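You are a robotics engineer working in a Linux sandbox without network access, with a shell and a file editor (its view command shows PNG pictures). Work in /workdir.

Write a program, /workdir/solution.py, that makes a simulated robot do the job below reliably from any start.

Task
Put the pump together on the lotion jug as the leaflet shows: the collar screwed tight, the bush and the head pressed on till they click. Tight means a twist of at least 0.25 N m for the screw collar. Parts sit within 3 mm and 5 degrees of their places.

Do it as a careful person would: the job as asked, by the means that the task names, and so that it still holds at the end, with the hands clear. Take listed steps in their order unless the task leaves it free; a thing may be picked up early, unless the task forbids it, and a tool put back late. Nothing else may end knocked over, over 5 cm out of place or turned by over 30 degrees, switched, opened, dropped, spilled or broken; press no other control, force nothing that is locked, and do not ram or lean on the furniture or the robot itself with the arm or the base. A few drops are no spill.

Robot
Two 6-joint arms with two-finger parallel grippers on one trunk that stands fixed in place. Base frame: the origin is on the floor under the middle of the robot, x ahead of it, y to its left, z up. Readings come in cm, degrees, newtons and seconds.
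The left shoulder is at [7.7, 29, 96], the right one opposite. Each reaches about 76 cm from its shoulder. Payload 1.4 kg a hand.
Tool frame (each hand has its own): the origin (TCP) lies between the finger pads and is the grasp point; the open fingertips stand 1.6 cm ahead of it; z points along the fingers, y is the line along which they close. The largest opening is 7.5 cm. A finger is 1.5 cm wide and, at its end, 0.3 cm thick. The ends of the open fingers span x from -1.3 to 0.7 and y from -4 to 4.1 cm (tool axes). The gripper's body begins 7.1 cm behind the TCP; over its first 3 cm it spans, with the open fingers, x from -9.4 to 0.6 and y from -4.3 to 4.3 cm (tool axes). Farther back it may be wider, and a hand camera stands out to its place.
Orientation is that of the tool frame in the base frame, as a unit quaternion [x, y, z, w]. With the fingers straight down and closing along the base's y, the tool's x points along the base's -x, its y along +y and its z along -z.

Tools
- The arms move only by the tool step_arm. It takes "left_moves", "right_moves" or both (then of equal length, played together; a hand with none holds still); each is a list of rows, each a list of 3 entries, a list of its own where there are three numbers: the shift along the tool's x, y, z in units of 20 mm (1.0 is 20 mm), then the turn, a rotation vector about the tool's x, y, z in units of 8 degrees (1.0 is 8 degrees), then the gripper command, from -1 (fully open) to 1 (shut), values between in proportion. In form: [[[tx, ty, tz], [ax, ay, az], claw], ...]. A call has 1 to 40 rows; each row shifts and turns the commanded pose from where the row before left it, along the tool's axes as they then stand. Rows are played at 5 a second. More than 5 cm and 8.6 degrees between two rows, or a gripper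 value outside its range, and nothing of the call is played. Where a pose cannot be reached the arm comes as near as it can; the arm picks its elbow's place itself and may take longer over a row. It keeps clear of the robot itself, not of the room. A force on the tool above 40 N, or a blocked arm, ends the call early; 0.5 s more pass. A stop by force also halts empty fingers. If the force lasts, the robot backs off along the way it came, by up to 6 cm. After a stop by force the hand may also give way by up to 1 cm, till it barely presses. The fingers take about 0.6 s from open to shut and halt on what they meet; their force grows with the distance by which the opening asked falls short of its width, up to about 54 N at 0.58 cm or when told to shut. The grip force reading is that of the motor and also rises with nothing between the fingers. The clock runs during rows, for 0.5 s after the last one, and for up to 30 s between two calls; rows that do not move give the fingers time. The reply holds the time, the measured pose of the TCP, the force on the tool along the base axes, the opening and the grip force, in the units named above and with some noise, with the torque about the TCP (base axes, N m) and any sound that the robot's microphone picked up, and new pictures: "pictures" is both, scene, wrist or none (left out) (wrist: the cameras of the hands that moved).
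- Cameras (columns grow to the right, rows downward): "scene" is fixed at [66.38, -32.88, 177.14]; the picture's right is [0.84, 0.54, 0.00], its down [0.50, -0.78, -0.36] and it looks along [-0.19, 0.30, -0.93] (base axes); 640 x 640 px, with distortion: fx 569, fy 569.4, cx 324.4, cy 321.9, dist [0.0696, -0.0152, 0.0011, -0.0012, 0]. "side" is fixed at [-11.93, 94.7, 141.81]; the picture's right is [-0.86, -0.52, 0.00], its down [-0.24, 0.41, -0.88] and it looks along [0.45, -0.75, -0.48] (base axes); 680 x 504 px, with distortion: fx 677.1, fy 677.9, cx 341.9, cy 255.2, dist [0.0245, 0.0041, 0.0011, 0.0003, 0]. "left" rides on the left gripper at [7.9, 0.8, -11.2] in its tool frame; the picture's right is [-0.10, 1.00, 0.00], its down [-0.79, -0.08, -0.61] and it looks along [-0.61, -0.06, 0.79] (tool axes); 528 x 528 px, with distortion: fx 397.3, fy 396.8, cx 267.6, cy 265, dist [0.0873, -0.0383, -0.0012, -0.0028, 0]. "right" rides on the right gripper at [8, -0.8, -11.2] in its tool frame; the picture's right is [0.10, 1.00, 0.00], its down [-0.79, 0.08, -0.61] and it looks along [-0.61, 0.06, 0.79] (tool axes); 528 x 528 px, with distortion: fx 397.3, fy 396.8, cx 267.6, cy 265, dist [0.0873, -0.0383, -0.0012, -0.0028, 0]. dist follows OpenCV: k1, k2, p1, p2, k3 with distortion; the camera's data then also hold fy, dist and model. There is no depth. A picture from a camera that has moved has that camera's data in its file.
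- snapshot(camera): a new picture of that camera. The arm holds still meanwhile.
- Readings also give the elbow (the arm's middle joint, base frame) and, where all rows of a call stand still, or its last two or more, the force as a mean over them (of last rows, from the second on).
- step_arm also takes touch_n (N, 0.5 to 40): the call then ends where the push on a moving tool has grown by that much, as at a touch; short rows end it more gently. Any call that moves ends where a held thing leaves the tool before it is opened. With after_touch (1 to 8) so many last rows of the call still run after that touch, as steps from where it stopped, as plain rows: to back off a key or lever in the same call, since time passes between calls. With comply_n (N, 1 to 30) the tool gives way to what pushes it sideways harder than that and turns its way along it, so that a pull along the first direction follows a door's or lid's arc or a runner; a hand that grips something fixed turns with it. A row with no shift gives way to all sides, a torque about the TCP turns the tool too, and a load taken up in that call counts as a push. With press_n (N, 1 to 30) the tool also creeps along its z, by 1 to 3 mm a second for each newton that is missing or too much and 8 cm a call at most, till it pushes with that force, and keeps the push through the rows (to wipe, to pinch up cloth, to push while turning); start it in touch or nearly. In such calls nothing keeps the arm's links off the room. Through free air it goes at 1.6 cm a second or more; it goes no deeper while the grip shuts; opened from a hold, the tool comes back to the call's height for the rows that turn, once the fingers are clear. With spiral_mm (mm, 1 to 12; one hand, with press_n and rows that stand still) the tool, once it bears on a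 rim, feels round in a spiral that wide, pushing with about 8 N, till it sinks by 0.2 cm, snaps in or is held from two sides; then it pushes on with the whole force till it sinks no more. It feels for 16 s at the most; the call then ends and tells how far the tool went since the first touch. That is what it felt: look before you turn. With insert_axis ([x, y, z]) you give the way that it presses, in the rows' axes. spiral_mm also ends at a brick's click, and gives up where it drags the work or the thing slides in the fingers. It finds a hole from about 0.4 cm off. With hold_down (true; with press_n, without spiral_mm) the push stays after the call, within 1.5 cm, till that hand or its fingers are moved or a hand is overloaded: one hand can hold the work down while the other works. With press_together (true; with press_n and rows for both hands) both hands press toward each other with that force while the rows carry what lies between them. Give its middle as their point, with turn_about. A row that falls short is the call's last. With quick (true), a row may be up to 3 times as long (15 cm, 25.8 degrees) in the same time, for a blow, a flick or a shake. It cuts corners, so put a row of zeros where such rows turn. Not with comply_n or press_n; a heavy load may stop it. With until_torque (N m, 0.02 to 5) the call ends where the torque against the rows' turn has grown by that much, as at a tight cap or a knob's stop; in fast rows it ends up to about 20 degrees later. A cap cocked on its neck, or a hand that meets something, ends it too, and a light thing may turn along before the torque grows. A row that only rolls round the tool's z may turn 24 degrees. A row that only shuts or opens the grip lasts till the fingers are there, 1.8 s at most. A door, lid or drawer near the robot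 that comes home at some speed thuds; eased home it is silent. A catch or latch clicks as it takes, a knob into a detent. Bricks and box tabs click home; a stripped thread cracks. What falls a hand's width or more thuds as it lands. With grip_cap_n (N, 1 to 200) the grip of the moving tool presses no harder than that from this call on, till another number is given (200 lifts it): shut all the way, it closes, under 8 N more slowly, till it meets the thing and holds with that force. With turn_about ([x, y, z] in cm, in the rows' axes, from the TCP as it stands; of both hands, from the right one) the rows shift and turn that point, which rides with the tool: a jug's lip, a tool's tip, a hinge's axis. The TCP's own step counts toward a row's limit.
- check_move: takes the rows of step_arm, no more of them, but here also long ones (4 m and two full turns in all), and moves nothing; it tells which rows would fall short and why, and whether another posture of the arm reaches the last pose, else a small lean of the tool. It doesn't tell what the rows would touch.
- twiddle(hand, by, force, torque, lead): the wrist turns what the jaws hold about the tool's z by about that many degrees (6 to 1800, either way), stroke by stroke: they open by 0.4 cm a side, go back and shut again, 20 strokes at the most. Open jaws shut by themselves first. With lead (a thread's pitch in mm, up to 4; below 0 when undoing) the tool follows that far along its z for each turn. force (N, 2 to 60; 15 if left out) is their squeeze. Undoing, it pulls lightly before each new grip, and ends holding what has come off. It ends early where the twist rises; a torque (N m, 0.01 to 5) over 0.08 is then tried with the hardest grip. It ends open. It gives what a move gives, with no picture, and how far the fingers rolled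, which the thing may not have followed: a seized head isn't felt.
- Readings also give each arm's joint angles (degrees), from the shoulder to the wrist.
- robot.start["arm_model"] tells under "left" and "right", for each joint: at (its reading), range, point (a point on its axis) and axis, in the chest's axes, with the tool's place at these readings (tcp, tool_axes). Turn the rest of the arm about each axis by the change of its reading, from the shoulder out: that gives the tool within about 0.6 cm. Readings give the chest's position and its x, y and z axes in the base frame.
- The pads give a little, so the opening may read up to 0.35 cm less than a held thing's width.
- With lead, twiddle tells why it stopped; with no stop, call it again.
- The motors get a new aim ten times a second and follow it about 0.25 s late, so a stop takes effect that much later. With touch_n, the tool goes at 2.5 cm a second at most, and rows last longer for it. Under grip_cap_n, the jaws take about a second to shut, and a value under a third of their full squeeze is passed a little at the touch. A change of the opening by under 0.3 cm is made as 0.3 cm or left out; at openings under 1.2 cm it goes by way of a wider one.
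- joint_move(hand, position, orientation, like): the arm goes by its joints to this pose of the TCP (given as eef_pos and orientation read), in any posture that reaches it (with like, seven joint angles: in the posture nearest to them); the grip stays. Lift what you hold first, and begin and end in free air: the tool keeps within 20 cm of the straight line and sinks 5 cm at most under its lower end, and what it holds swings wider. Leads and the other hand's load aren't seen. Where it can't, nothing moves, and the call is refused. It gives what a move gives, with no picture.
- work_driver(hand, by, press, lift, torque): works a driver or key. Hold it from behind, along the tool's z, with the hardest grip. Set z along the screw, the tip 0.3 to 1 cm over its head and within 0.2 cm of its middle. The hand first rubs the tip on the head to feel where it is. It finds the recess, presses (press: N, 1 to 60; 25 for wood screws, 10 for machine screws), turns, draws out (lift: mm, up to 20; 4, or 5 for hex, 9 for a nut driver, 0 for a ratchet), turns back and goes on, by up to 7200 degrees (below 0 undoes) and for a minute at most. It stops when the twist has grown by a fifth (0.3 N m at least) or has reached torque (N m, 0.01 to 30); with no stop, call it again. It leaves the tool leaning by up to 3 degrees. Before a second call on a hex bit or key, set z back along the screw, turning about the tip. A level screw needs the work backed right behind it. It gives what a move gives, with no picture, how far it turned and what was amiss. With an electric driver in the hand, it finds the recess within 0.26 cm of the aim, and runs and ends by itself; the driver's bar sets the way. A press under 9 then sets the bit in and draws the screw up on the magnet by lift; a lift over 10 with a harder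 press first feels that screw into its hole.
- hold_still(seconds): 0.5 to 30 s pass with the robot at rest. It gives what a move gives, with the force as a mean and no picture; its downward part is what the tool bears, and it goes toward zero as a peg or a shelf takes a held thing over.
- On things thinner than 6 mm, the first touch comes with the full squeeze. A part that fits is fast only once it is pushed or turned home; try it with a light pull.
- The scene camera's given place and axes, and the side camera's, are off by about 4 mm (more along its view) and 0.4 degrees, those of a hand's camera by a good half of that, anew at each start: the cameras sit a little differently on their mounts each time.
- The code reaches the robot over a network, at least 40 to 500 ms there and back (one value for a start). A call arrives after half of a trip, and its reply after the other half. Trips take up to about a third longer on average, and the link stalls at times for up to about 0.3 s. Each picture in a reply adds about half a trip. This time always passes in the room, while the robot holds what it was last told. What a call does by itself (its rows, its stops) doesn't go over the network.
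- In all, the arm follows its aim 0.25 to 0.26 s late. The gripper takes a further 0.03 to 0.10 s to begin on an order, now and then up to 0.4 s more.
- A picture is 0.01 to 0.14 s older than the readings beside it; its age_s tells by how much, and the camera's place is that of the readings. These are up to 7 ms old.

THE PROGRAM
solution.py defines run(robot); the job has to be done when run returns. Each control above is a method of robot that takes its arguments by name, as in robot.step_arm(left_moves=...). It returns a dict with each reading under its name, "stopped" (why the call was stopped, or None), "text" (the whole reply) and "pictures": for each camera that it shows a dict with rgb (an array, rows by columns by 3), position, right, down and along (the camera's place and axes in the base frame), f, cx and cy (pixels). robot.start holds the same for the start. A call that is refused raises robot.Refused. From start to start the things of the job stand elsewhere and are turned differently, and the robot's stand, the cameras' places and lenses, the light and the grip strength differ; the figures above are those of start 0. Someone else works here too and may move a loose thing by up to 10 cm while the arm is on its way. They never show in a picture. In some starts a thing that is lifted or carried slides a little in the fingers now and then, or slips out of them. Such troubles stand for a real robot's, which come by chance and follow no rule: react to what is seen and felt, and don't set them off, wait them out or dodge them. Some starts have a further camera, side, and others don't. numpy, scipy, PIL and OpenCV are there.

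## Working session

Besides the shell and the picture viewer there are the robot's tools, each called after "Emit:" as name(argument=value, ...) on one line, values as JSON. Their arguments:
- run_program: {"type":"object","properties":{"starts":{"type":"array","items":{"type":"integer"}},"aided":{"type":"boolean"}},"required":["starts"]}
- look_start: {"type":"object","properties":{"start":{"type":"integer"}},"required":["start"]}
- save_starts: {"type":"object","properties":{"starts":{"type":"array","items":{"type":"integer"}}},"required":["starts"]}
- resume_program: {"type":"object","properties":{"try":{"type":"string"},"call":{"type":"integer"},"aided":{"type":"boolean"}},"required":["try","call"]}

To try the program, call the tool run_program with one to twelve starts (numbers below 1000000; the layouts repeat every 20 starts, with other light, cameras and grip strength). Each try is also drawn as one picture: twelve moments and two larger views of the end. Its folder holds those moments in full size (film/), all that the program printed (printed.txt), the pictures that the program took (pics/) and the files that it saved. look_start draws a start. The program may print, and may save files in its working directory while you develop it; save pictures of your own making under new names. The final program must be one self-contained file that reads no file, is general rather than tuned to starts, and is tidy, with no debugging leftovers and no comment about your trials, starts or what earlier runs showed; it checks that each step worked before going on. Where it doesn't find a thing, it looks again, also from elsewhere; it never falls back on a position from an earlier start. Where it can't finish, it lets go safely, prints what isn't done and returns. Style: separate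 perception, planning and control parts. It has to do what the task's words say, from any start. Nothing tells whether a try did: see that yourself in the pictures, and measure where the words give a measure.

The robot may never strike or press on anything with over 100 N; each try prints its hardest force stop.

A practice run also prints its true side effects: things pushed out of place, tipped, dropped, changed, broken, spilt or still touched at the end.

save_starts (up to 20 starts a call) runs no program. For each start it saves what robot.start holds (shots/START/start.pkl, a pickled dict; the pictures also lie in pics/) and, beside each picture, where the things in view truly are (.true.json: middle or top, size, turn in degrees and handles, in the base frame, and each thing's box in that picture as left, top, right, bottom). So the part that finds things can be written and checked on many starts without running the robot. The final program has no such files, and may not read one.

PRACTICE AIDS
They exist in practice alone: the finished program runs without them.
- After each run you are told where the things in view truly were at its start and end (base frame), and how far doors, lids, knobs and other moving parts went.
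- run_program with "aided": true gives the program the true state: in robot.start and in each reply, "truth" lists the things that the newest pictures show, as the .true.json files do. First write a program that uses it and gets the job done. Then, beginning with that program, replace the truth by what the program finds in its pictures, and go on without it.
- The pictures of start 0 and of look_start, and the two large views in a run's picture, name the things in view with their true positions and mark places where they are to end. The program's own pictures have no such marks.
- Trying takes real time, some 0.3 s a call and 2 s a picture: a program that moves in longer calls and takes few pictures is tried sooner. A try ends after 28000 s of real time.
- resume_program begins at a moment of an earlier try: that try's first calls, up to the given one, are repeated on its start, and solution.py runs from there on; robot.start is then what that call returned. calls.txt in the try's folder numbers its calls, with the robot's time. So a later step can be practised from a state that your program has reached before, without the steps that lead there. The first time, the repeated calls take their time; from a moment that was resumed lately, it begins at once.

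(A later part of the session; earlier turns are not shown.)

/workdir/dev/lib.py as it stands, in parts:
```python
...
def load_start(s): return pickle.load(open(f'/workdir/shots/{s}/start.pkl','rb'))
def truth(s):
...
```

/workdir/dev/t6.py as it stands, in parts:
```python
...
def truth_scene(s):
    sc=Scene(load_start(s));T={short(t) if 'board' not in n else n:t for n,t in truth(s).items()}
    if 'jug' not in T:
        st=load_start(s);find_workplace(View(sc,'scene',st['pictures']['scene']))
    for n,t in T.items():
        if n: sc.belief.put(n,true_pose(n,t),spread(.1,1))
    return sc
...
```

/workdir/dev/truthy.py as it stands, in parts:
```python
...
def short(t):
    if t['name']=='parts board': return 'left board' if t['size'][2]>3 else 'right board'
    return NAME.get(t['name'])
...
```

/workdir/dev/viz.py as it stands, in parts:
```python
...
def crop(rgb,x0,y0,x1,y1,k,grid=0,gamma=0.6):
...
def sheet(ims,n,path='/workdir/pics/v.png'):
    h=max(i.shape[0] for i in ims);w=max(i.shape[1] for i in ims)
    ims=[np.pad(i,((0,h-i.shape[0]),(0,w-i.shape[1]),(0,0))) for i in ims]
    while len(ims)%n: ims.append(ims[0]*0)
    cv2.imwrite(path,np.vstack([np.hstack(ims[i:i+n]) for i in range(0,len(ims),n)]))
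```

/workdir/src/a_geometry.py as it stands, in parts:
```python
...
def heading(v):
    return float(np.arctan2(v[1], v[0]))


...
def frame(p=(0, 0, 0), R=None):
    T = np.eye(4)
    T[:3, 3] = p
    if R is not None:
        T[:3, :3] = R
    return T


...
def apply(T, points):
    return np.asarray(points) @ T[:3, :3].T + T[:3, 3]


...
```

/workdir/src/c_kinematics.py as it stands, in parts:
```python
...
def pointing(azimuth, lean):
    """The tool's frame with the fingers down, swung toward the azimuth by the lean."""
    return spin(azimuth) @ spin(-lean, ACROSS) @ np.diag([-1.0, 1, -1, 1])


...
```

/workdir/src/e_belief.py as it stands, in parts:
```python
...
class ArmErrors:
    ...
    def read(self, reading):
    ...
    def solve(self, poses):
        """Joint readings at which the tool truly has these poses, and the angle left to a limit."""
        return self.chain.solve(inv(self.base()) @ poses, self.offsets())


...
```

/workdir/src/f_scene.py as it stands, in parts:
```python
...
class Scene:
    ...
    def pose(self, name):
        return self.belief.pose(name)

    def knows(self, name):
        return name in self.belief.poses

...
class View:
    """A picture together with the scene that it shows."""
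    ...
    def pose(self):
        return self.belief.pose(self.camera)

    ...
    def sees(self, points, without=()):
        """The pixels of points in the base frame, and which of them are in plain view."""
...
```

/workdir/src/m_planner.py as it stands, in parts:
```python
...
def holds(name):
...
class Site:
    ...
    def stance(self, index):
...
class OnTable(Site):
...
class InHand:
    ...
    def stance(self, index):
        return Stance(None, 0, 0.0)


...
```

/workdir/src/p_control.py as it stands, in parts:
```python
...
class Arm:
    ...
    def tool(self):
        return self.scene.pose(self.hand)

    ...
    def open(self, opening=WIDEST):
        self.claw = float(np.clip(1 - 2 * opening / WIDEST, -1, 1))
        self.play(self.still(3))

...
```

```bash
cd /workdir; cat src/m_planner.py src/p_control.py src/t_task.py
```

```text
# ======================================================================================
# Planning: clearance, routes, grasps and viewpoints
# ======================================================================================

BITES = ((-0.2, 0.0), (-0.1, 0.45), (0.0, 0.8), (0.15, 1.05))       # x and z of the spot on the pads
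APPROACH = 5.0                  # how far back along the fingers a reach begins
DEAREST, DETOUR = 9.0, 1.5      # the highest cost of a transfer, and the cost of laying a part down between two
FLIP = spin(np.pi, (1, 0, 0))


def thinned(points, spacing):
    return points[np.unique(np.round(points / spacing), axis=0, return_index=True)[1]]


def finger_points(shape):
    points = np.vstack([shape.corners, shape.edges[shape.creased, 0], shape.skin[:, 0]])
    near_tip = points[:, 2] > -1.5
    return np.vstack([shape.corners, thinned(points[near_tip], 0.45), thinned(points[~near_tip], 1.2)])


FINGER_POINTS = [finger_points(shape) for shape in FINGERS]
PALM_POINTS = thinned(np.vstack([PALM.edges[:, 0], PALM.skin[:, 0]]), 2.0)
CAMERA_POINTS = np.vstack([CAMERA_BODY.corners, CAMERA_BODY.edges[:, 0]])


def pad_points(opening):
    return np.vstack([points + [0, side * opening / 2, 0] for points, side in zip(FINGER_POINTS, SIDES)])


class Room:
    """What one hand has to keep clear of."""

    def __init__(self, scene, hand, without=(), extra=(), with_other_arm=True):
        solids = scene.solids([*without, scene.held_by(hand)]) + list(extra)
        solids += scene.arm_solids(other(hand)) if with_other_arm else []
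        self.solids = [(solid, inv(pose), apply(pose, solid.centre)) for shape, pose in solids for solid in shape.solids]
        self.body = np.vstack([PALM_POINTS, apply(scene.mounts[hand], CAMERA_POINTS)])

    def distance(self, points, enough=3.0):
        nearest = min(enough, points[:, 2].min() - TABLE)
        low, high = points.min(0), points.max(0)
        for solid, back, centre in self.solids:
            if np.linalg.norm(centre - np.clip(centre, low, high)) < solid.radius + nearest:
                near = points[np.sum((points - centre) ** 2, 1) < (solid.radius + max(nearest, 0)) ** 2]
                if len(near):
                    nearest = min(nearest, solid.distance(apply(back, near)).min())
        return float(nearest)

    def clearance(self, tools, opening, load=np.zeros((0, 3)), enough=3.0):
        """The least gap around the hand, and what it carries, at these poses of the tool."""
        front = np.vstack([pad_points(opening), load])
        for tool in np.reshape(tools, (-1, 4, 4)):
            enough = self.distance(apply(tool, front), enough)
            enough = self.distance(apply(tool, self.body), enough + 0.3) - 0.3
        return enough


def plan_route(scene, hand, goal):
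    """Joint waypoints to the goal: straight if that is free, else with the arm lifted between."""
    arm, room, held = scene.arms[hand], Room(scene, hand), scene.held_by(hand)
    load = apply(scene.belief.poses[held], thinned(SHAPES[held].skin[:, 0], 0.9)) if held else np.zeros((0, 3))

    @cache
    def waypoint(end, lift):
        q = (arm.q, goal)[end] + np.array([0, -1, 0, 0.7, 0, 0]) * lift * DEG
        return np.clip(q, arm.chain.limits[0] + 2 * DEG, arm.chain.limits[1] - 2 * DEG) if lift else q

    @cache
    def free(a, b):
        a, b = waypoint(*a), waypoint(*b)
        shares = np.linspace(0, 1, int(np.abs(b - a).max() / (3 * DEG)) + 2)
        return room.clearance([arm.pose_at(a + share * (b - a)) for share in shares], scene.openings[hand], load)

    ends = [free((end, 0), (end, 0)) for end in (0, 1)]
    best = (-np.inf, None)
    for first, last in sorted(product((0, 5, 11, 19, 30), repeat=2), key=lambda lifts: sum(lifts) + max(lifts)):
        stops = [(0, 0), (0, first), (1, last), (1, 0)]
        wanted = [0.7 * ends[0], min(2.0, 0.7 * ends[0] + first, 0.7 * ends[1] + last), 0.7 * ends[1]]
        spare = min(free(a, b) - min(want, want / 0.7) for a, b, want in zip(stops, stops[1:], wanted))
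        if spare > best[0]:
            best = (spare, [waypoint(*stop) for stop in dict.fromkeys(stops)][1:])
        if spare > -0.02:
            break
    return best[1]


@dataclass
class Hold:
    """A way to hold a part: the tool in the part's frame, short of the part's own symmetry."""
    tool: np.ndarray
    width: float
    cost: float


@cache
def holds(name):
    part, found = PARTS[name], []
    if part.form == "ball":
        return [Hold(frame([-x, 0, -z]), part.grips[0][1], 0.1 * z) for x, z in BITES]
    arounds = [a for a in range(-180, 180, 15) if min(abs(a), 180 - abs(a)) < part.sway] if part.form == "keyed" else [0]
    options = product(enumerate(part.grips), arounds, range(-150, 151, 10), BITES, {part.wall, -part.wall})
    for (rank, (height, width)), around, lean, (x, z), y in options:
        tool = frame([0, 0, height]) @ pointing(around * DEG, lean * DEG) @ frame([-x, y, -z])
        if (part.shape.distance(apply(tool, pad_points(width + 0.3))).min() > 0.06
                and PALM.distance(apply(inv(tool), part.shape.corners)).min() > 0.3):
            found.append(Hold(tool, width, 0.4 * rank + 0.4 * z + 0.3 * abs(np.sin(around * DEG))))
    return found


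@cache
def symmetries(name):
    """The changes of a part's frame that leave it the same."""
    part, azimuths = PARTS[name], np.arange(0, 360, 10) * DEG
    if part.form == "ball":
        return np.array([pointing(azimuth, lean * DEG) for azimuth in azimuths for lean in range(0, 61, 10)])
    same = [spin(azimuth) for azimuth in azimuths] if part.form == "round" else [np.eye(4)]
    return np.array(same + [FLIP @ T for T in same if part.reversible])


def lifted(tools, height):
    return frame([0, 0, height]) @ tools


def backed(tools, distance):
    return tools @ frame([0, 0, -distance])


def posture_cost(arm, tools, others):
    """How awkward the tool's poses are for the arm, given the other poses that go with each."""
    q, room = arm.solve(tools)
    for poses in others:
        room = np.minimum(room, arm.solve(poses)[1])
    cost = (2.0 * np.maximum(1 - room / (14 * DEG), 0) ** 2 + 0.15 * q[..., 5] ** 2 + 0.5 * (q[..., 4] - np.pi / 2) ** 2
            + 8.0 * tools[..., 2, 1] ** 2)
    return np.where((room > 1.5 * DEG) & (np.abs(tools[..., 2, 1]) < 0.45), cost, np.inf)


def tightness_cost(clearance, wanted):
    return 1.5 * max(1 - clearance / wanted, 0) ** 2 + 12 * max(0.08 - clearance, 0)


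@dataclass
class Stance:
    """Where the tool is as the fingers shut or open, and how wide they are to be when open."""
    tool: np.ndarray
    opening: float
    cost: float
    height: float = 0.0


class Site:
    """A place where a part is to be taken or left; all its holds are rated roughly, the best of them closely."""

    def __init__(self, scene, hand, name, pose, ways):
        self.part, self.holds, self.pose = PARTS[name], ways, pose
        self.room = Room(scene, hand, [name], with_other_arm=False)
        pose = frame(pose[:3, 3]) if self.part.form == "ball" else pose
        self.tools = (pose @ symmetries(name))[None] @ np.array([hold.tool for hold in ways])[:, None]
        self.rough = np.full(self.tools.shape[:2], np.inf)
        likely = (self.tools[..., 2, 2] < 0.15) & (np.abs(self.tools[..., 2, 1]) < 0.45)
        self.rough[likely] = self.rate_roughly(scene.arms[hand], self.tools[likely])
        self.known = {}

    def stance(self, index):
        if index not in self.known:
            best = Stance(None, 0, np.inf)
            for k in np.argsort(self.rough[index]):
                if self.rough[index, k] >= best.cost:
                    break
                stance = self.rate_closely(self.tools[index, k], self.holds[index])
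                stance.cost += self.rough[index, k]
                best = min(best, stance, key=lambda each: each.cost)
            self.known[index] = best
        return self.known[index]


class OnTable(Site):
    CORNERS = np.array([(0.67, 0, 1.46, 1), (-0.41, 0, 1.46, 1), (-1.55, 0, 0.3, 1), (9.6, 0, -11.2, 1), (-9.5, 0, -4.8, 1)])

    def rate_roughly(self, arm, tools):
        lowest = (tools[:, 2] @ self.CORNERS.T).min(1)
        cost = posture_cost(arm, tools, [lifted(tools, 2.5), backed(tools, APPROACH)]) + 1.2 * (1 + tools[:, 2, 2])
        return np.where(lowest > TABLE - 0.05, cost, np.inf)

    def rate_closely(self, tool, hold):
        stances = []
        for slack, cost in ((1.5, 0.0), (0.8, 0.5)):
            opening = min(hold.width + slack, WIDEST)
            clearance = self.room.clearance([tool, backed(tool, 1.5), backed(tool, APPROACH)], opening, enough=0.5)
            clearance = min(clearance, self.room.clearance(tool, hold.width, enough=0.5))
            stances.append(Stance(tool, opening, cost + tightness_cost(clearance, 0.45)))
            if clearance > 0.25:
                break
        return min(stances, key=lambda stance: stance.cost)


class OnJug(Site):
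    def __init__(self, scene, hand, name, ways):
        self.top = clear_height(scene, name)
        super().__init__(scene, hand, name, seat_pose(scene, name), ways)

    def rate_roughly(self, arm, tools):
        cost = posture_cost(arm, lifted(tools, self.part.let_go[0]), [lifted(tools, self.top)])
        return cost + 1.5 * (np.arccos(-tools[:, 2, 2]) - 20 * DEG) ** 2

    def rate_closely(self, tool, hold):
        stances, opening = [], min(hold.width + 1.0, WIDEST)
        for rank, height in enumerate(self.part.let_go):
            pose = lifted(tool, height)
            clearance = min(self.room.clearance(pose, width, enough=0.3) for width in (hold.width, opening))
            stances.append(Stance(tool, opening, 0.25 * rank + tightness_cost(clearance, 0.25), height))
            if clearance > 0.2:
                break
        return min(stances, key=lambda stance: stance.cost)


class InHand:
    """Stands in for the site of a part that is held already."""

    def __init__(self, scene, hand, name):
        pose = scene.belief.poses[name]
        self.holds = [Hold(frame(-pose[:3, 3]) if PARTS[name].form == "ball" else inv(pose), scene.openings[hand] + 0.1, 0.0)]
        self.rough = np.zeros((1, 1))

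    def stance(self, index):
        return Stance(None, 0, 0.0)


@dataclass
class Transfer:
    hand: str = None
    hold: Hold = None
    take: Stance = None
    leave: Stance = None
    target: Site = None
    cost: float = np.inf


def rough_costs(source, target):
    return np.array([hold.cost for hold in source.holds]) + source.rough.min(1) + target.rough.min(1)


def plan_transfer(hand, source, target, limit=DEAREST):
    """The best way for a hand to take a part from one site to another."""
    rough, best = rough_costs(source, target), Transfer(cost=limit)
    for index in np.argsort(rough):
        if rough[index] >= best.cost:
            break
        hold, take = source.holds[index], source.stance(index)
        if hold.cost + take.cost + target.rough[index].min() < best.cost:
            leave = target.stance(index)
            best = cheapest([best, Transfer(hand, hold, take, leave, target, hold.cost + take.cost + leave.cost)])
    return best


def cheapest(options):
    return min(options, key=lambda option: option.cost)


def seat_pose(scene, name):
    """Where a part is to end: upright over the neck, its front toward the label."""
    return scene.pose("jug") @ frame([0, 0, PARTS[name].seat]) @ spin(np.pi)


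def clear_height(scene, name):
    """How high over its seat a part has to be, to pass over all that is fitted."""
    top = max(apply(scene.pose(each), SHAPES[each].corners)[:, 2].max() for each in scene.assembly() if each != name)
    return max(top - apply(seat_pose(scene, name), SHAPES[name].corners)[:, 2].min() + 1.5, PARTS[name].let_go[-1] + 1.0)


def free_spots(scene, name):
    """For each hand, a level spot with room all round and within easy reach."""
    grid = table_grid((scene.front_edge() + 9, 62), (-46, 46), 1.0).reshape(-1, 3)
    grid[:, 2] = scene.support(grid)
    room = np.full(len(grid), SHAPES[name].radius + 3.5)
    for thing in scene.things([name]):
        local = apply(inv(scene.pose(thing)), grid + [0, 0, 0.3])
        if thing in BOARDS:
            room = np.minimum(room, 2.0 + np.abs(np.abs(local[:, :2]).max(1) - 12.75))
        room = np.min([room] + [solid.distance(local) for solid in SHAPES[thing].solids[thing in BOARDS:]], axis=0)
    return [grid[np.argmax(room - 0.1 * np.linalg.norm(grid[:, :2] - [38, 20 * side], axis=1))] for side in SIDES]


def plan_relay(scene, name, sources, seats, limit):
    """The best way to lay a part down elsewhere, so that it can be fitted from there."""
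    options, others = [], scene.solids([name])
    for spot, rest in product(free_spots(scene, name), list(resting_poses(name))):
        pose = frame(spot) @ rest
        points = apply(pose, SHAPES[name].corners) + [0, 0, 0.35]
        if all(shape.distance(apply(inv(place), points)).min() > 0.3 for shape, place in others):
            sites = {hand: OnTable(scene, hand, name, pose, holds(name)) for hand in HANDS}
            onward = min(DEAREST + tilt(pose), *(rough_costs(sites[hand], seats[hand]).min() for hand in HANDS))
            for hand, source in sources.items():
                target = OnTable(scene, hand, name, pose, source.holds) if isinstance(source, InHand) else sites[hand]
                options.append((rough_costs(source, target).min() + onward, hand, pose))
    best = Transfer(cost=limit)
    for rough, hand, pose in sorted(options, key=lambda option: option[0])[:25]:
        if rough + DETOUR < best.cost:
            first = plan_transfer(hand, sources[hand], OnTable(scene, hand, name, pose, sources[hand].holds))
            onward = cheapest(plan_transfer(each, OnTable(scene, each, name, pose, holds(name)), seats[each]) for each in HANDS)
            first.cost += DETOUR + onward.cost + (tilt(pose) if onward.hand is None else 0)
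            best = cheapest([best, first]) if first.hand else best
    return best


def plan_move(scene, name, direct=True):
    """The next transfer of a part: onto the jug if that is easy enough, else to a better place on the table."""
    holder = scene.belief.parents[name]
    sources = ({holder: InHand(scene, holder, name)} if holder else
               {hand: OnTable(scene, hand, name, scene.pose(name), holds(name)) for hand in HANDS})
    best = Transfer()
    if direct:
        best = cheapest(plan_transfer(hand, source, OnJug(scene, hand, name, source.holds)) for hand, source in sources.items())
    if best.cost > 5.0:
        seats = {hand: OnJug(scene, hand, name, holds(name)) for hand in HANDS}
        relay = plan_relay(scene, name, sources, seats, best.cost if best.hand else np.inf)
        best = relay if relay.hand else best
    return best


def plan_reach(scene, name, point, spot, opening, sweep=0.0):
    """The hand, and the turn of its tool, that best brings a spot of the tool to a point over the jug.

    The tool has to be able to turn clockwise by the sweep from there.
    """
    best = (np.inf, None, None)
    for hand in HANDS:
        arm, room = scene.arms[hand], Room(scene, hand, [name], with_other_arm=False)
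        ahead = heading(point - arm.chain.base) + sweep / 2
        options = np.array(list(product(np.arange(-40, 41, 10), np.arange(10, 51, 5)))) * DEG
        tools = np.array([[frame(point) @ pointing(ahead + turn - part * sweep, lean) @ frame(-np.array(spot))
                           for part in (0, 0.5, 1)] for turn, lean in options])
        costs = posture_cost(arm, tools, [backed(tools, APPROACH)]).max(1) + 3 * options[:, 1] ** 2
        for index in np.argsort(costs):
            if costs[index] < best[0]:
                cost = costs[index] + tightness_cost(room.clearance(tools[index], opening, enough=0.6), 0.6)
                best = (cost, hand, tools[index, 0, :3, :3]) if cost < best[0] else best
    return best[1:]


def plan_view(scene, hand, point, distance, lean=25, away_from=(), azimuth=None):
    """Joint angles from which the hand's camera has the point in the free part of its picture.

    The hand keeps clear of the solids given as away_from, and comes as near as it can to the azimuth.
    """
    arm = scene.arms[hand]
    room = Room(scene, hand, extra=away_from, with_other_arm=not away_from)
    azimuth = heading(point - arm.chain.base) if azimuth is None else azimuth
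    options = np.array(list(product(np.arange(-90, 91, 10) * DEG, np.arange(-5, 61, 5) * DEG, distance * np.array([1, 1.15, 1.35, 1.7, 2.2]))))
    spot = scene.mounts[hand][:3, :3] @ unit([0, -0.3, 1])
    tools = np.array([frame(point) @ pointing(azimuth + turn, slant) @ frame(-scene.mounts[hand][:3, 3] - far * spot)
                      for turn, slant, far in options])
    costs = (posture_cost(arm, tools, []) + 3 * options[:, 0] ** 2 + 3 * (options[:, 1] - lean * DEG) ** 2
             + 2 * (options[:, 2] / distance - 1))
    for index in np.argsort(costs)[:np.isfinite(costs).sum()]:
        if room.clearance(tools[index], scene.openings[hand]) > 2.0:
            return arm.solve(tools[index])[0]
    return None
# ======================================================================================
# Control: moving an arm and working its gripper
# ======================================================================================

class Setback(Exception):
    """A move or a check has failed, and the step has to be taken up afresh."""


class Arm:
    """One arm. Its rows lead each joint by as much as friction holds that joint back."""

    DEAD_BAND = np.array([0.16, 0.25, 0.22, 0.45, 0.42, 0.56]) * DEG

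    def __init__(self, robot, scene, hand):
        self.robot, self.scene, self.hand, self.model = robot, scene, hand, scene.arms[hand]
        self.aim, self.claw = self.model.q, -1.0

    @property
    def tool(self):
        return self.scene.pose(self.hand)

    @property
    def opening(self):
        return self.scene.openings[self.hand]

    def still(self, count):
        return [[[0.0] * 3, [0.0] * 3, self.claw]] * count

    def play(self, rows, **options):
        for first in range(0, len(rows), 40):
            try:
                reply = self.robot.step_arm(**{self.hand + "_moves": rows[first:first + 40]}, pictures="none", **options)
            except self.robot.Refused as refusal:
                raise Setback(f"a move was refused: {refusal}") from refusal
            self.scene.note(reply)
            if reply["stopped"]:
                break
        if reply["stopped"] or "press_n" in options:
            self.aim = self.model.q
        return reply

    def rows(self, waypoints):
        """Rows that take the joints through the waypoints."""
        chain, q, rows = self.model.chain, self.model.q, []
        lead = self.aim - q
        for waypoint in waypoints:
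            step = np.abs(chain.jacobian(q) * (waypoint - q))
            whole = gap(chain.pose(q), chain.pose(waypoint))
            count = max(np.linalg.norm(whole[:3]) / 2.5, np.linalg.norm(whole[3:]) / (5 * DEG), step[3:].max() / (4 * DEG))
            for following in np.linspace(q, waypoint, int(count) + 2)[1:]:
                pull = np.minimum(1, np.abs(following - q) / (0.25 * self.DEAD_BAND))
                lead = lead + pull * (np.sign(following - q) * self.DEAD_BAND - lead)
                change = inv(chain.pose(self.aim)) @ chain.pose(following + lead)
                q, self.aim = following, following + lead
                rows.append([(change[:3, 3] / 2).tolist(), (rot_vector(change) / (8 * DEG)).tolist(), self.claw])
        return rows

    def waypoints(self, poses):
        q, room = self.model.solve(np.array([self.tool, *poses]))
        if room[1:].min() < min(room[0], 0) - 6 * DEG:
            raise Setback("a pose is out of reach")
        return q[1:] - q[0] + self.model.q

    def line(self, goal, pace):
        """Poses along a straight line to the goal, a pace apart."""
        step = gap(self.tool, goal)
        count = int(max(np.linalg.norm(step[:3]), 15 * np.linalg.norm(step[3:])) / pace) + 1
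        return [nudge(self.tool, step * (k + 1) / count) for k in range(count)]

    def trace(self, poses, **options):
        """Moves through the poses, where meeting something is to be expected."""
        return self.play(self.rows(self.waypoints(poses)) + self.still(2), **options)

    def follow(self, waypoints):
        reply = self.play(self.rows(waypoints) + self.still(2))
        if reply["stopped"]:
            raise Setback(reply["stopped"])
        miss = waypoints[-1] - self.model.q
        self.aim = self.model.q + np.clip(self.aim - self.model.q - 0.3 * miss, -1.4 * self.DEAD_BAND, 1.4 * self.DEAD_BAND)

    def glide(self, goal, pace=0.5):
        self.follow(self.waypoints(self.line(goal, pace)))

    def travel(self, goal):
        """Goes to these joint angles by a free route."""
        if np.abs(goal - self.model.q).max() > 1.5 * DEG:
            self.follow(plan_route(self.scene, self.hand, goal))

    def go_to(self, tool):
        q, room = self.model.solve(tool)
        if room < -4 * DEG:
            raise Setback("a pose is out of reach")
        self.travel(q)

    def open(self, opening=WIDEST):
        self.claw = float(np.clip(1 - 2 * opening / WIDEST, -1, 1))
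        self.play(self.still(3))

    def shut(self, squeeze):
        self.claw = 1.0
        self.play(self.still(6), grip_cap_n=squeeze)


class Cell:
    """The robot with its arms and cameras, and the scene as it knows it."""

    def __init__(self, robot):
        self.robot, self.scene = robot, Scene(robot.start)
        self.arms = {hand: Arm(robot, self.scene, hand) for hand in HANDS}

    def look(self, source):
        return View(self.scene, source, self.robot.snapshot(camera=source)["pictures"][source])

    def park(self, hand):
        side = SIDES[HANDS.index(hand)]
        self.arms[hand].go_to(frame([28, 45 * side, 100]) @ pointing(15 * side * DEG, 10 * DEG))
# ======================================================================================
# The job
# ======================================================================================

def like(name, pose, reference):
    """Of the poses that leave a part the same, the one nearest to the reference."""
    part = PARTS[name]
    if part.form == "ball":
        return frame(pose[:3, 3], reference[:3, :3])
    if part.reversible and pose[:3, 2] @ reference[:3, 2] < 0:
        pose = pose @ FLIP
    if part.form == "round":
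        return frame(pose[:3, 3], rot_between(reference[:3, 2], pose[:3, 2]) @ reference[:3, :3])
    return pose



def take(cell, name, transfer):
    scene, arm, planned = cell.scene, cell.arms[transfer.hand], cell.scene.pose(name)

    def grasp():
        return like(name, scene.pose(name), planned) @ inv(planned) @ transfer.take.tool

    def check():
        seen = cell.look(arm.hand).study([*FURNITURE, name])
        if seen[name] is False and name != "steel ball":
            raise Setback(f"the {name} is not where it was")

    cell.park(other(arm.hand))
    arm.open(transfer.take.opening)
    arm.go_to(backed(grasp(), APPROACH))
    check()
    arm.glide(backed(grasp(), 2.5))
    check()
    arm.glide(backed(grasp(), 0.8), 0.3)
    check()
    arm.glide(grasp(), 0.2)
    check()
    log("grasp error", gap(arm.tool, grasp()) * [1, 1, 1, 57, 57, 57])
    arm.shut(PARTS[name].squeeze)
    log("opening", arm.opening)
    if not -0.6 < arm.opening - transfer.hold.width < 0.3:
        raise Setback(f"the fingers did not shut on the {name}")
    scene.belief.attach(name, arm.hand)
    scene.belief.loosen(name, doubts(name, 0.15, 3))
    scene.belief.constrain(arm.hand, name, lambda pose: pose[1, 3] - (inv(transfer.take.tool) @ planned)[1, 3], 0.06)
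    arm.glide(lifted(arm.tool, 2.5))
    check()


ONTO = {"gasket": "jug", "barrel": "jug", "steel ball": "barrel", "spring": "barrel", "piston": "barrel", "bush": "piston",
        "collar": "barrel", "blue ball": "piston", "clip": "piston", "head": "piston"}


def target(scene, name, height):
    pose = lifted(seat_pose(scene, name), height)
    pose[:2, 3] = apply(scene.pose(ONTO[name]), [0, 0, SHAPES[ONTO[name]].corners[:, 2].max()])[:2]
    return pose


def fitted(scene):
    return ["jug"] + [name for name in PARTS if scene.belief.parents.get(name) == "jug"]


def post_observer(cell, name, transfer):
    scene, hand = cell.scene, other(transfer.hand)
    part = PARTS[name]
    tools = [lifted(transfer.leave.tool, height) for height in (0, part.meets + 2)]
    tools.append(backed(lifted(transfer.leave.tool, transfer.leave.height), APPROACH))
    busy = [solid for tool in tools for solid in scene.hand_solids(transfer.hand, tool, WIDEST)]
    point = apply(target(scene, name, part.meets), [0, 0, part.shape.corners[:, 2].min()])
    q = plan_view(scene, hand, point, 17, away_from=busy)
    cell.arms[hand].travel(q)
    cell.look(hand).study(["holder", *fitted(scene)])


def put_on(cell, name, transfer):
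    scene, arm, part = cell.scene, cell.arms[transfer.hand], PARTS[name]

    def tool_at(height, reference=None):
        held = scene.belief.poses[name]
        reference = arm.tool if reference is None else reference
        return like(name, target(scene, name, height), reference @ held) @ inv(held)

    def watch():
        scene.belief.loosen(name, doubts(name, 0.03, 0.5))
        for hand in (arm.hand, other(arm.hand)):
            cell.look(hand).study([name, *fitted(scene)])

    def miss():
        nose = apply(scene.pose(name), [0, 0, 0 if part.reversible or part.form == "ball" else part.shape.corners[:, 2].min()])
        return (target(scene, name, 0)[:3, 3] - nose)[:2]

    post_observer(cell, name, transfer)
    last = max(part.meets + 0.3, transfer.leave.height)
    arm.go_to(tool_at(last + 2.0, transfer.leave.tool))
    scene.belief.loosen(name, doubts(name, 0.1, 2))
    watch()
    bias = np.zeros(3)
    for attempt in range(5):
        arm.glide(frame(bias) @ tool_at(last + 1.0), 0.3)
        arm.glide(frame(bias) @ tool_at(last), 0.2)
        log("before look", miss())
        watch()
        log("miss", miss(), "tilt", tilt(like(name, scene.pose(name), np.eye(4))) / DEG, "doubt", np.sqrt(np.diag(scene.belief.doubt(ONTO[name], name))) * [1, 1, 1, 57, 57, 57])
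        if size(miss()) < 0.05:
            break
        if attempt:
            bias[:2] += 0.7 * miss()
    if last > transfer.leave.height:
        reply = arm.trace(arm.line(lifted(arm.tool, tool_at(transfer.leave.height)[2, 3] - arm.tool[2, 3]), 0.2), touch_n=10)
        watch()
        log("down", reply["stopped"], miss(), scene.pose(name)[2, 3] - seat_pose(scene, name)[2, 3])
    if name == "collar":
        return
    let_go(cell, name, arm, transfer.leave.opening)


def let_go(cell, name, arm, opening):
    scene = cell.scene
    arm.open(opening)
    scene.belief.put(name, inv(scene.pose("jug")) @ like(name, target(scene, name, 0), scene.pose(name)),
                     doubts(name, (0.12, 0.12, 0.6), (2, 2, 10)), "jug")
    scene.belief.loosen("jug", spread((0.05, 0.05, 0), (0, 0, 0.5)))
    for hand in (other(arm.hand), arm.hand):
        cell.look(hand).study(fitted(scene))
    arm.glide(backed(arm.tool, APPROACH))
    for hand in (other(arm.hand), arm.hand):
        cell.look(hand).study(fitted(scene))
    log("left", name, "at", scene.belief.poses[name][:3, 3], "tilt", tilt(scene.pose(name)) / DEG)


def fit_part(cell, name):
    transfer = plan_fitting(cell.scene, name, cell.scene.pose(name))
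    log(name, describe(transfer))
    take(cell, name, transfer)
    put_on(cell, name, transfer)
```

```bash
cd /workdir; cat dev/lib.py dev/hooks.py dev/t6.py dev/truthy.py dev/show.py solution.py
```

```text
import glob,pickle,json,sys,time,os
sys.path.insert(0,'/workdir/dev')
from viz import *
for _f in ['/workdir/src/_head.py']+sorted(glob.glob('/workdir/src/[a-z]_*.py')):
    exec(compile(open(_f).read(),_f,'exec'))
np.set_printoptions(precision=2,suppress=True,linewidth=200)

def load_start(s): return pickle.load(open(f'/workdir/shots/{s}/start.pkl','rb'))
def truth(s):
    T={}
    for c in ['scene','left','right','side']:
        f=f'/workdir/shots/{s}/pics/000_{c}.true.json'
        if not os.path.exists(f): continue
        for t in json.load(open(f))['things']:
            n=t['name']
            if n=='parts board': n='left board' if t['size'][2]>3 else 'right board'
            T[n]=t
    return T
# development hooks: logging, overlay pictures, checkpoints, truth
exec(open('/workdir/dev/truthy.py').read())
import traceback
class Dev: calls=0; pics=0; out=None; truth={}; t0=time.time(); last=None; raw=True
def log(*a):
    if Dev.out is None: Dev.out=open('log.txt','w')
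    print('[%d]'%Dev.calls,*[('%.2f'%x if isinstance(x,(float,np.floating)) else x) for x in a],file=Dev.out,flush=True)
def describe(t):
    if t.hand is None: return 'NONE'
    f=lambda T:'%.0f/%.0f'%(heading(np.cross(T[:3,1],UP))/DEG,np.arccos(-T[2,2])/DEG)
    return '%s %.1f %s>%s h%.1f w%.1f'%(t.hand[0],t.cost,f(t.take.tool),f(t.leave.tool),t.leave.height,t.hold.width)
def note_truth(r):
    t=r.get('truth')
    if t is None: return
    for x in (t['things'] if isinstance(t,dict) else t):
        n=short(x)
        if n: Dev.truth[n]=dict(x,call=Dev.calls)
class Proxy:
    def __init__(s,robot): s.r=robot;s.start=robot.start;s.Refused=robot.Refused;s.f=open('replies.txt','w');note_truth(robot.start)
    def __getattr__(s,k):
        if k.startswith('__'): raise AttributeError(k)
        fn=getattr(s.r,k)
        def call(**kw):
            r=fn(**kw);Dev.calls+=1;note_truth(r)
            if k!='snapshot':
                Dev.last=r
                print('[%d]'%Dev.calls,k,{a:(len(b) if a.endswith('moves') else b) for a,b in kw.items()},r['text'].replace('\n',' | '),file=s.f,flush=True)
                if r.get('stopped'): log('STOPPED',r['stopped'])
                for key in r:
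                    if 'sound' in key or 'hear' in key: log('SOUND',r[key])
            return r
        return call
_fit=View.fit
def _dev_fit(self,name,guess=None,covariance=None):
    f=_fit(self,name,guess,covariance)
    self.fits.append((name,f))
    return f
View.fit=_dev_fit
_init=View.__init__
def _dev_init(self,scene,source,data):
    _init(self,scene,source,data);self.fits=[];self.call=Dev.calls
View.__init__=_dev_init
_study=View.study
def _dev_study(self,names):
    self.fits=[];r=_study(self,names);dots_={};txt=[]
    for n,f in self.fits:
        if f.count<8: continue
        txt.append('%s%s %.2f/%.0f/%d'%(n,'' if r.get(n) else ('?' if r.get(n) is None else '!'),f.support,f.surprise,f.count))
        o=Outline(self.picture,SHAPES[n],f.pose,self.hider([n]));dots_[n]=(r.get(n),o.seen_at(f.pose)[0].astype('f4')) if len(o) else (None,np.zeros((0,2)))
    log('  look',self.source,', '.join(txt))
    os.makedirs('v',exist_ok=True);pickle.dump((self.source,dots_),open('v/%d.pkl'%self.call,'wb'))
    cv2.imwrite('v/%d.jpg'%self.call,self.picture.rgb[:,:,::-1],[1,95])
    return r
View.study=_dev_study
def truth_report(cell,names):
    for n in names:
        t=Dev.truth.get(n)
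        if t and cell.scene.knows(n): log('   TRUTH',n,t['centre'],'tilt',t['tilt'],'yaw',t['yaw'],'@',t['call'],'belief-true',true_point(n,cell.scene.pose(n))-t['centre'])
def checkpoint(cell,tag):
    b=cell.scene.belief
    st=dict(calls=Dev.calls,scene={k:v for k,v in cell.scene.__dict__.items() if k not in('belief','arms')},poses=b.poses,parents=b.parents,slots=b.slots,cov=b.covariance,
            arms={h:(a.values,a.reading) for h,a in b.arms.items()},ctl={h:(a.aim,a.claw) for h,a in cell.arms.items()},truth=Dev.truth,start=Dev.start,tag=tag)
    os.makedirs('ck',exist_ok=True);pickle.dump(st,open('ck/%d.pkl'%Dev.calls,'wb'));log('CHECKPOINT',tag,Dev.calls,'real %.0f cpu %.0f'%(time.time()-Dev.t0,time.process_time()))
def restore(robot,path):
    st=pickle.load(open(path,'rb'));Dev.start=st['start'];px=Proxy(robot);px.start=st['start'];cell=Cell(px);b=cell.scene.belief
    cell.scene.__dict__.update(st['scene']);b.poses,b.parents,b.slots,b.covariance=st['poses'],st['parents'],st['slots'],st['cov']
    for h in HANDS:
        b.arms[h].values=st['arms'][h][0];b.arms[h].read(st['arms'][h][1]);cell.arms[h].aim,cell.arms[h].claw=st['ctl'][h]
    Dev.calls=st['calls'];Dev.truth=st['truth'];return cell
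def begin(robot):
    Dev.start={k:v for k,v in robot.start.items() if k!='truth'};return Cell(Proxy(robot))
def truth_survey(cell):
    B=cell.scene.belief
    for h in HANDS: cell.park(h)
    for h in HANDS: log('calibrate',h,cell.look(h).calibrate())
    v=cell.look('scene')
    for n,t in Dev.truth.items():
        C=doubts(n,(.1,.1,.01),(.01,.01,0.1 if n=='holder' else 1 if n!='spring' else 100)) if not t['tilt'] else doubts(n,.3,5 if n!='spring' else (5,5,100))
        B.put(n,true_pose(n,t),C)
    v.study(list(FURNITURE))
    for h in HANDS:
        for p in (apply(cell.scene.pose('jug'),[0,0,-2]),cell.scene.pose(h+' board')[:3,3]):
            cell.arms[h].travel(plan_view(cell.scene,h,p,26,lean=15))
            cell.look(h).study(cell.scene.things())
        cell.park(h)
_rows=Arm.rows
def _dev_rows(self,w):
    self.dev_goal=(self.model.q.copy(),np.array(w[-1]),self.aim.copy());return _rows(self,w)
Arm.rows=_dev_rows
_play=Arm.play
def _dev_play(self,rows,**o):
    g=self.__dict__.pop('dev_goal',None);r=_play(self,rows,**o)
    if g is not None:
        c=self.model.chain;e=gap(c.pose(g[1]),c.pose(self.model.q))
        if Dev.raw: log('  move',self.hand[0],len(rows),'dq',(g[1]-g[0])/DEG,'err',(self.model.q-g[1])/DEG,'xyz',e[:3],'F',np.array(r[self.hand+'_force']))
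        with open('moves.pkl','ab') as f: pickle.dump((Dev.calls,self.hand,g,self.aim.copy(),self.model.q.copy(),rows,o,r['stopped']),f)
    return r
Arm.play=_dev_play
exec(open('/workdir/dev/lib.py').read());exec(open('/workdir/dev/hooks.py').read())
def truth_scene(s):
    sc=Scene(load_start(s));T={short(t) if 'board' not in n else n:t for n,t in truth(s).items()}
    if 'jug' not in T:
        st=load_start(s);find_workplace(View(sc,'scene',st['pictures']['scene']))
    for n,t in T.items():
        if n: sc.belief.put(n,true_pose(n,t),spread(.1,1))
    return sc
if __name__=='__main__':
  for s in map(int,sys.argv[1].split(',')):
    sc=truth_scene(s)
    if not all(map(sc.knows,('jug',*BOARDS))): print(s,'no furniture');continue
    o=[]
    for n in PARTS:
        t0=time.time();t=plan_move(sc,n)
        if t.hand and isinstance(t.target,OnTable):
            sc.belief.put(n,t.target.pose,spread(.1,1));t2=plan_move(sc,n);o.append('%s RELAY %s to %s tilt %.0f then %s (%.0fs)'%(n,describe(t),t.target.pose[:2,3].round(),tilt(t.target.pose)/DEG,describe(t2),time.time()-t0))
        elif t.cost>3.5: o.append('%s %s (%.0fs)'%(n,describe(t),time.time()-t0))
        sc.belief.put(n,inv(sc.pose('jug'))@lifted(seat_pose(sc,n),PARTS[n].waits),spread(.1,1),'jug')
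        j=sc.pose(n)[:3,3]
        f=lambda r:'NONE' if r[0] is None else '%s%.0f'%(r[0][0],np.arccos(-r[1][2,2])/DEG)
        if n=='bush': o.append('press '+f(plan_reach(sc,n,j+[0,0,.9],(.6,0,1.46),2.3)))
        if n=='collar': o.append('screw '+f(plan_reach(sc,n,j+[0,0,-.6],(0,0,.6),7,80*DEG)))
        sc.belief.put(n,inv(sc.pose('jug'))@seat_pose(sc,n),spread(.1,1),'jug')
    print(s,' | '.join(o),flush=True)
NAME={'neck gasket':'gasket','pump barrel':'barrel','steel ball':'steel ball','pump spring':'spring','pump piston':'piston','guide bush':'bush','screw collar':'collar','blue ball':'blue ball','lock clip':'clip','pump head':'head','lotion jug':'jug','jug holder':'holder','leaflet':'leaflet','left board':'left board','right board':'right board'}
def short(t):
    if t['name']=='parts board': return 'left board' if t['size'][2]>3 else 'right board'
    return NAME.get(t['name'])
def true_pose(n,t):
    c=np.array(t['centre'],float);y=t['yaw']*DEG
    if 'board' in n: return frame([c[0],c[1],74.8])@spin(y+np.pi/2)
    if n=='leaflet': return frame([c[0],c[1],74])@spin(y+np.pi/2)
    if n=='holder': return frame([c[0],c[1],74])
    if n=='jug': return frame([c[0],c[1],86.6])@spin(y+np.pi/2)
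    if n in('barrel','piston','spring','bush','collar') and t['tilt']>45: return frame(c)@spin(y-np.pi/2)@spin(t['tilt']*DEG,ACROSS)
    if n=='head': return frame(c)@spin(y-np.pi/2)@frame([-1.85,0,0])
    if n=='clip': return frame(c)@spin(y-np.pi/2)@frame([.72,0,0])
    return frame(c)
def true_point(n,T):
    return apply(T,{'head':[1.85,0,0],'clip':[-.72,0,0],'jug':[0,0,-5.75],'holder':[0,0,1.5],'leaflet':[0,0,13.25],'left board':[0,0,1.3],'right board':[0,0,.2]}.get(n,[0,0,0]))
def truth2(s): return {NAME[n]:t for n,t in truth(s).items() if n in NAME}
# usage: show.py RUN [-k scale] [-b x0,y0,x1,y1] [-n cols] [-raw] calls...
import sys,glob,pickle;sys.path.insert(0,'/workdir/dev')
from viz import *
a=sys.argv[1:];run=glob.glob('/workdir/runs/*%s'%a.pop(0))[0] if not a[0].startswith('/') else a.pop(0)
k=1.3;b=(130,40,410,330);n=3;raw=False;ims=[]
while a:
    x=a.pop(0)
    if x=='-k': k=float(a.pop(0))
    elif x=='-b': b=tuple(map(int,a.pop(0).split(',')))
    elif x=='-n': n=int(a.pop(0))
    elif x=='-raw': raw=True
    elif x=='-dots': raw=False
    else:
        im=crop(cv2.imread(f'{run}/v/{x}.jpg')[:,:,::-1],*b,k);src,d=pickle.load(open(f'{run}/v/{x}.pkl','rb'))
        if not raw:
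            for nm,(ok,uv) in d.items(): dots(im,uv,b[0],b[1],k,(0,255,0) if ok else (0,255,255) if ok is None else (0,0,255),0.5)
        cv2.putText(im,x+' '+src,(2,12),0,.45,(255,255,255),1);ims.append(im)
sheet(ims,min(n,len(ims)))
exec(open('/workdir/dev/lib.py').read());exec(compile(open('/workdir/dev/hooks.py').read(),'hooks','exec'))
def run(robot):
    L=[]
    try:
        cell=begin(robot);sc=cell.scene;Dev.raw=False
        def look(h):
            r=cell.robot.snapshot(camera=h);L.append((h,r['pictures'][h],{k:v for k,v in Dev.last.items() if k not in('pictures','truth')}));return View(sc,h,r['pictures'][h])
        for h in HANDS: cell.park(h)
        for h in HANDS: log('calibrate',h,look(h).calibrate())
        log(find_workplace(look('scene')))
        for h,side in zip(HANDS,SIDES):
            b=sc.pose(h+' board')[:3,3]
            for p,d,lean in ((apply(sc.pose('jug'),[0,0,-2]),26,15),(b+[11,-5*side,0],32,10),(b,30,0),(b+[-6,5*side,0],26,0)):
                cell.arms[h].travel(plan_view(sc,h,p,d,lean=lean))
                look(h).study(sc.things())
            cell.park(h)
    except Exception: log(traceback.format_exc())
    pickle.dump((Dev.start,L,Dev.truth),open('survey.pkl','wb'))
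```

```bash
cd /workdir; cat dev/viz.py; cat > dev/t20.py <<'EOF'
exec(open('/workdir/dev/t6.py').read().split("if __name__")[0])
ims=[]
for s in (3,8,19):
    T=truth(s);sc=truth_scene(s)
    print(s,{short(t) or n:(t['centre'],t['tilt'],t['yaw']) for n,t in T.items() if 'barrel' in n or 'ball' in n or 'board' in n or 'jug' in n or 'leaflet' in n}, [sc.arms[h].chain.base for h in HANDS])
    im=cv2.imread(f'/workdir/shots/{s}/pics/000_scene.png')[:,:,::-1]
    ims.append(crop(im,100,60,600,520,0.9))
sheet(ims,3)
EOF
OMP_NUM_THREADS=1 python dev/t20.py
```

```text
import cv2,numpy as np
def crop(rgb,x0,y0,x1,y1,k,grid=0,gamma=0.6):
    im=cv2.warpAffine(np.ascontiguousarray(rgb[:,:,::-1]),np.array([[k,0,-x0*k],[0,k,-y0*k]],float),(int((x1-x0)*k),int((y1-y0)*k)),flags=cv2.INTER_CUBIC)
    im=(255*(im/255.)**gamma).astype('uint8')
    if grid:
        for x in range(-(-x0//grid)*grid,x1,grid):
            cv2.putText(im,str(x),(int((x-x0)*k),12),0,.4,(0,255,255),1)
            for y in range(-(-y0//grid)*grid,y1,grid): cv2.circle(im,(int((x-x0)*k),int((y-y0)*k)),1,(0,0,255),-1)
        for y in range(-(-y0//grid)*grid,y1,grid): cv2.putText(im,str(y),(0,int((y-y0)*k)),0,.4,(0,255,255),1)
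    return im
def dots(im,uv,x0,y0,k,c=(0,0,255),r=1):
    for u in uv: cv2.circle(im,(int(round((u[0]-x0)*k*8)),int(round((u[1]-y0)*k*8))),int(r*8),c,-1,cv2.LINE_AA,3)
def sheet(ims,n,path='/workdir/pics/v.png'):
    h=max(i.shape[0] for i in ims);w=max(i.shape[1] for i in ims)
    ims=[np.pad(i,((0,h-i.shape[0]),(0,w-i.shape[1]),(0,0))) for i in ims]
    while len(ims)%n: ims.append(ims[0]*0)
    cv2.imwrite(path,np.vstack([np.hstack(ims[i:i+n]) for i in range(0,len(ims),n)]))
3 {'barrel': ([69.6, 33.0, 75.7], 84, 173.0), 'steel ball': ([57.3, 38.2, 75.5], 0, -23.0), 'blue ball': ([53.8, -35.6, 75.4], 0, -73.0), 'right board': ([46.1, -34.3, 75.0], 0, -88.0), 'left board': ([45.3, 27.3, 76.1], 0, -91.0)} [array([ 6. , 30. , 91.9]), array([  6. , -30. ,  91.9])]
8 {'barrel': ([76.9, 30.4, 75.7], 84, 159.0), 'steel ball': ([62.5, 22.9, 75.5], 0, -8.0), 'blue ball': ([41.4, -39.3, 75.4], 0, -84.0), 'jug': ([52.5, -3.0, 80.9], 0, -90.0), 'holder': ([52.5, -3.0, 75.5], 0, -90.0), 'right board': ([52.2, -35.6, 75.0], 0, -104.0), 'left board': ([51.4, 28.2, 76.1], 0, -86.0)} [array([ 5.99, 29.99, 91.9 ]), array([  6.01, -30.01,  91.9 ])]
19 {'barrel': ([60.7, 4.9, 76.5], 84, -43.0), 'steel ball': ([65.7, 24.8, 74.7], 0, 11.0), 'blue ball': ([41.7, -49.2, 75.4], 0, 26.0), 'right board': ([51.8, -41.0, 75.0], 0, -89.0)} [array([ 6.  , 30.  , 91.91]), array([  6.  , -30.  ,  91.91])]
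```

View /workdir/pics/v.png

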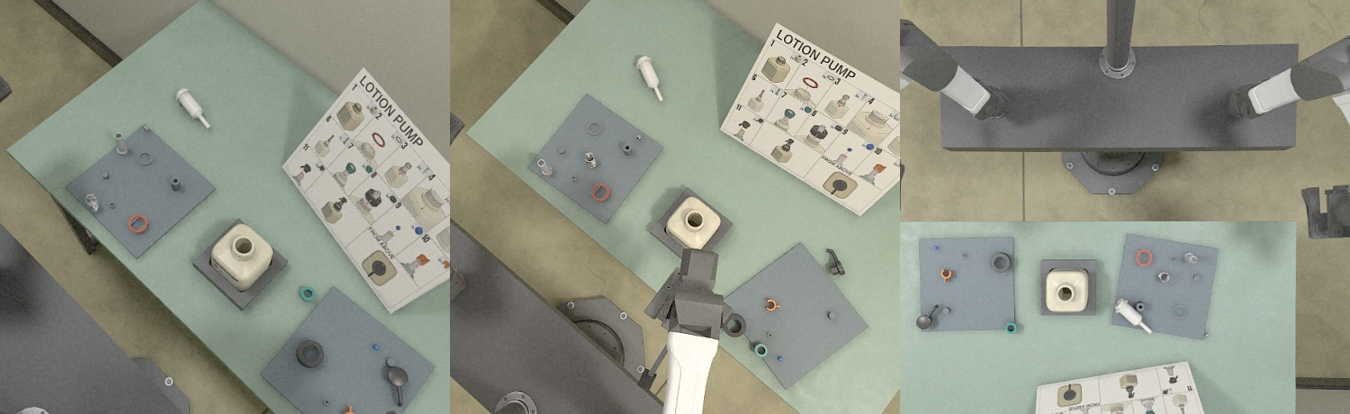

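```bash
cd /workdir; cat > dev/t20.py <<'EOF'
exec(open('/workdir/dev/t6.py').read().split("if __name__")[0])
sc=truth_scene(3);arm=sc.arms['left']
print(arm.chain.limits/DEG)
for lean in range(0,91,10):
    rs=np.arange(20,90,.5);T=np.array([frame([6+r,30,75.7])@pointing(0,lean*DEG) for r in rs]);q,room=arm.solve(T)
    ok=room>1.5*DEG; 
    print(lean, rs[ok].min() if ok.any() else None, rs[ok].max() if ok.any() else None, (q[ok][-1]/DEG).round() if ok.any() else None, 'palm low', apply(T[0],PALM.corners)[:,2].min().round(1))
for s,n in ((3,'barrel'),(8,'barrel'),(19,'steel ball')):
    sc=truth_scene(s);P=sc.pose(n);print(s,P[:3,3],P[:3,2])
    site=OnTable(sc,'left',n,P,holds(n));print(np.isfinite(site.rough).sum(),site.rough.min())
    for i in np.argsort(site.rough.min(1))[:6]:
        st=site.stance(i)
        if st.tool is not None: print(i,site.rough[i].min(),st.cost,np.arccos(-st.tool[2,2])/DEG,site.holds[i].width)
EOF
OMP_NUM_THREADS=1 python dev/t20.py
```

```text
[[-148.  -88.    2.  -88.    2. -118.]
 [ 173.  118.  175.   88.  178.  118.]]
0 20.0 48.5 [-0. 78. 30. 72. 90. -0.] palm low 80.5
10 20.0 52.5 [-0. 76. 33. 61. 90. -0.] palm low 81.0
20 20.0 57.0 [-0. 78. 30. 52. 90. -0.] palm low 81.4
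30 20.0 61.0 [-0. 78. 32. 40. 90. -0.] palm low 81.0
40 23.5 65.0 [-0. 80. 32. 28. 90. -0.] palm low 80.3
50 26.5 68.5 [-0. 83. 31. 15. 90. -0.] palm low 79.4
60 32.5 71.5 [-0. 88. 29.  3. 90.  0.] palm low 78.4
70 42.0 73.5 [ -0.  91.  30. -11.  90.   0.] palm low 77.3
80 51.0 74.5 [ -0.  95.  31. -26.  90.   0.] palm low 76.1
90 59.0 74.5 [ -0. 100.  30. -41.  90.   0.] palm low 75.0
3 [69.6 33.  75.7] [0.12 0.99 0.1 ]
0 inf
8 [76.9 30.4 75.7] [0.36 0.93 0.1 ]
0 inf
19 [65.7 24.8 74.7] [0. 0. 1.]
28 0.16285187394192677
3 0.16285187394192677 9.051390675437014 50.0 1.4
```

```bash
cd /workdir; cat > dev/t20.py <<'EOF'
exec(open('/workdir/dev/t6.py').read().split("if __name__")[0])
sc=truth_scene(19);P=sc.pose('steel ball');B=sc.pose('left board')
print(B[:3,3],heading(B[:3,0])/DEG,apply(inv(B),P[:3,3]))
for s in range(20):
    sc=truth_scene(s)
    for n in ('steel ball','blue ball'):
        b=BOARDS[n=='blue ball']
        if sc.knows(n) and sc.knows(b): 
            p=sc.pose(n)[:3,3];l=apply(inv(sc.pose(b)),p)
            if np.abs(l[:2]).max()>11.5 or p[0]>58: print(s,n,p,l)
ims=[]
for s in (19,119):
    im=cv2.imread(f'/workdir/shots/{s}/pics/000_scene.png')[:,:,::-1]
    st=load_start(s);sc=truth_scene(s);v=View(sc,'scene',st['pictures']['scene']);u=v.sees(sc.pose('steel ball')[None,:3,3])[0][0].astype(int)
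    ims.append(crop(st['pictures']['scene']['rgb'],u[0]-30,u[1]-30,u[0]+30,u[1]+30,6))
sheet(ims,2)
EOF
OMP_NUM_THREADS=1 python dev/t20.py
```

```text
[52.38 13.31 74.8 ] -9.13080397174167 [11.32 13.46 -0.1 ]
0 steel ball [49.6 34.1 75.5] [ 3.26 12.45  0.7 ]
3 steel ball [57.3 38.2 75.5] [11.81 11.11  0.7 ]
4 steel ball [34.6 25.7 75.5] [-12.26  -4.52   0.7 ]
6 blue ball [ 37.2 -40.5  75.4] [-11.58  -6.41   0.6 ]
7 blue ball [ 58.4 -30.   74.6] [15.9  2.  -0.2]
8 steel ball [62.5 22.9 75.5] [10.7  -6.06  0.7 ]
9 steel ball [58.1 14.9 74.7] [ 12.32 -13.94  -0.1 ]
11 steel ball [53.7 12.7 74.7] [ -1.21 -13.85  -0.1 ]
11 blue ball [ 62.8 -39.5  75.4] [10.3 -7.5  0.6]
15 steel ball [59.9 20.  75.5] [11.09 -3.84  0.7 ]
17 steel ball [53.  17.4 74.7] [ 13.98 -11.34  -0.1 ]
18 steel ball [62.4 20.6 75.5] [9.13 9.29 0.7 ]
19 steel ball [65.7 24.8 74.7] [11.32 13.46 -0.1 ]
```

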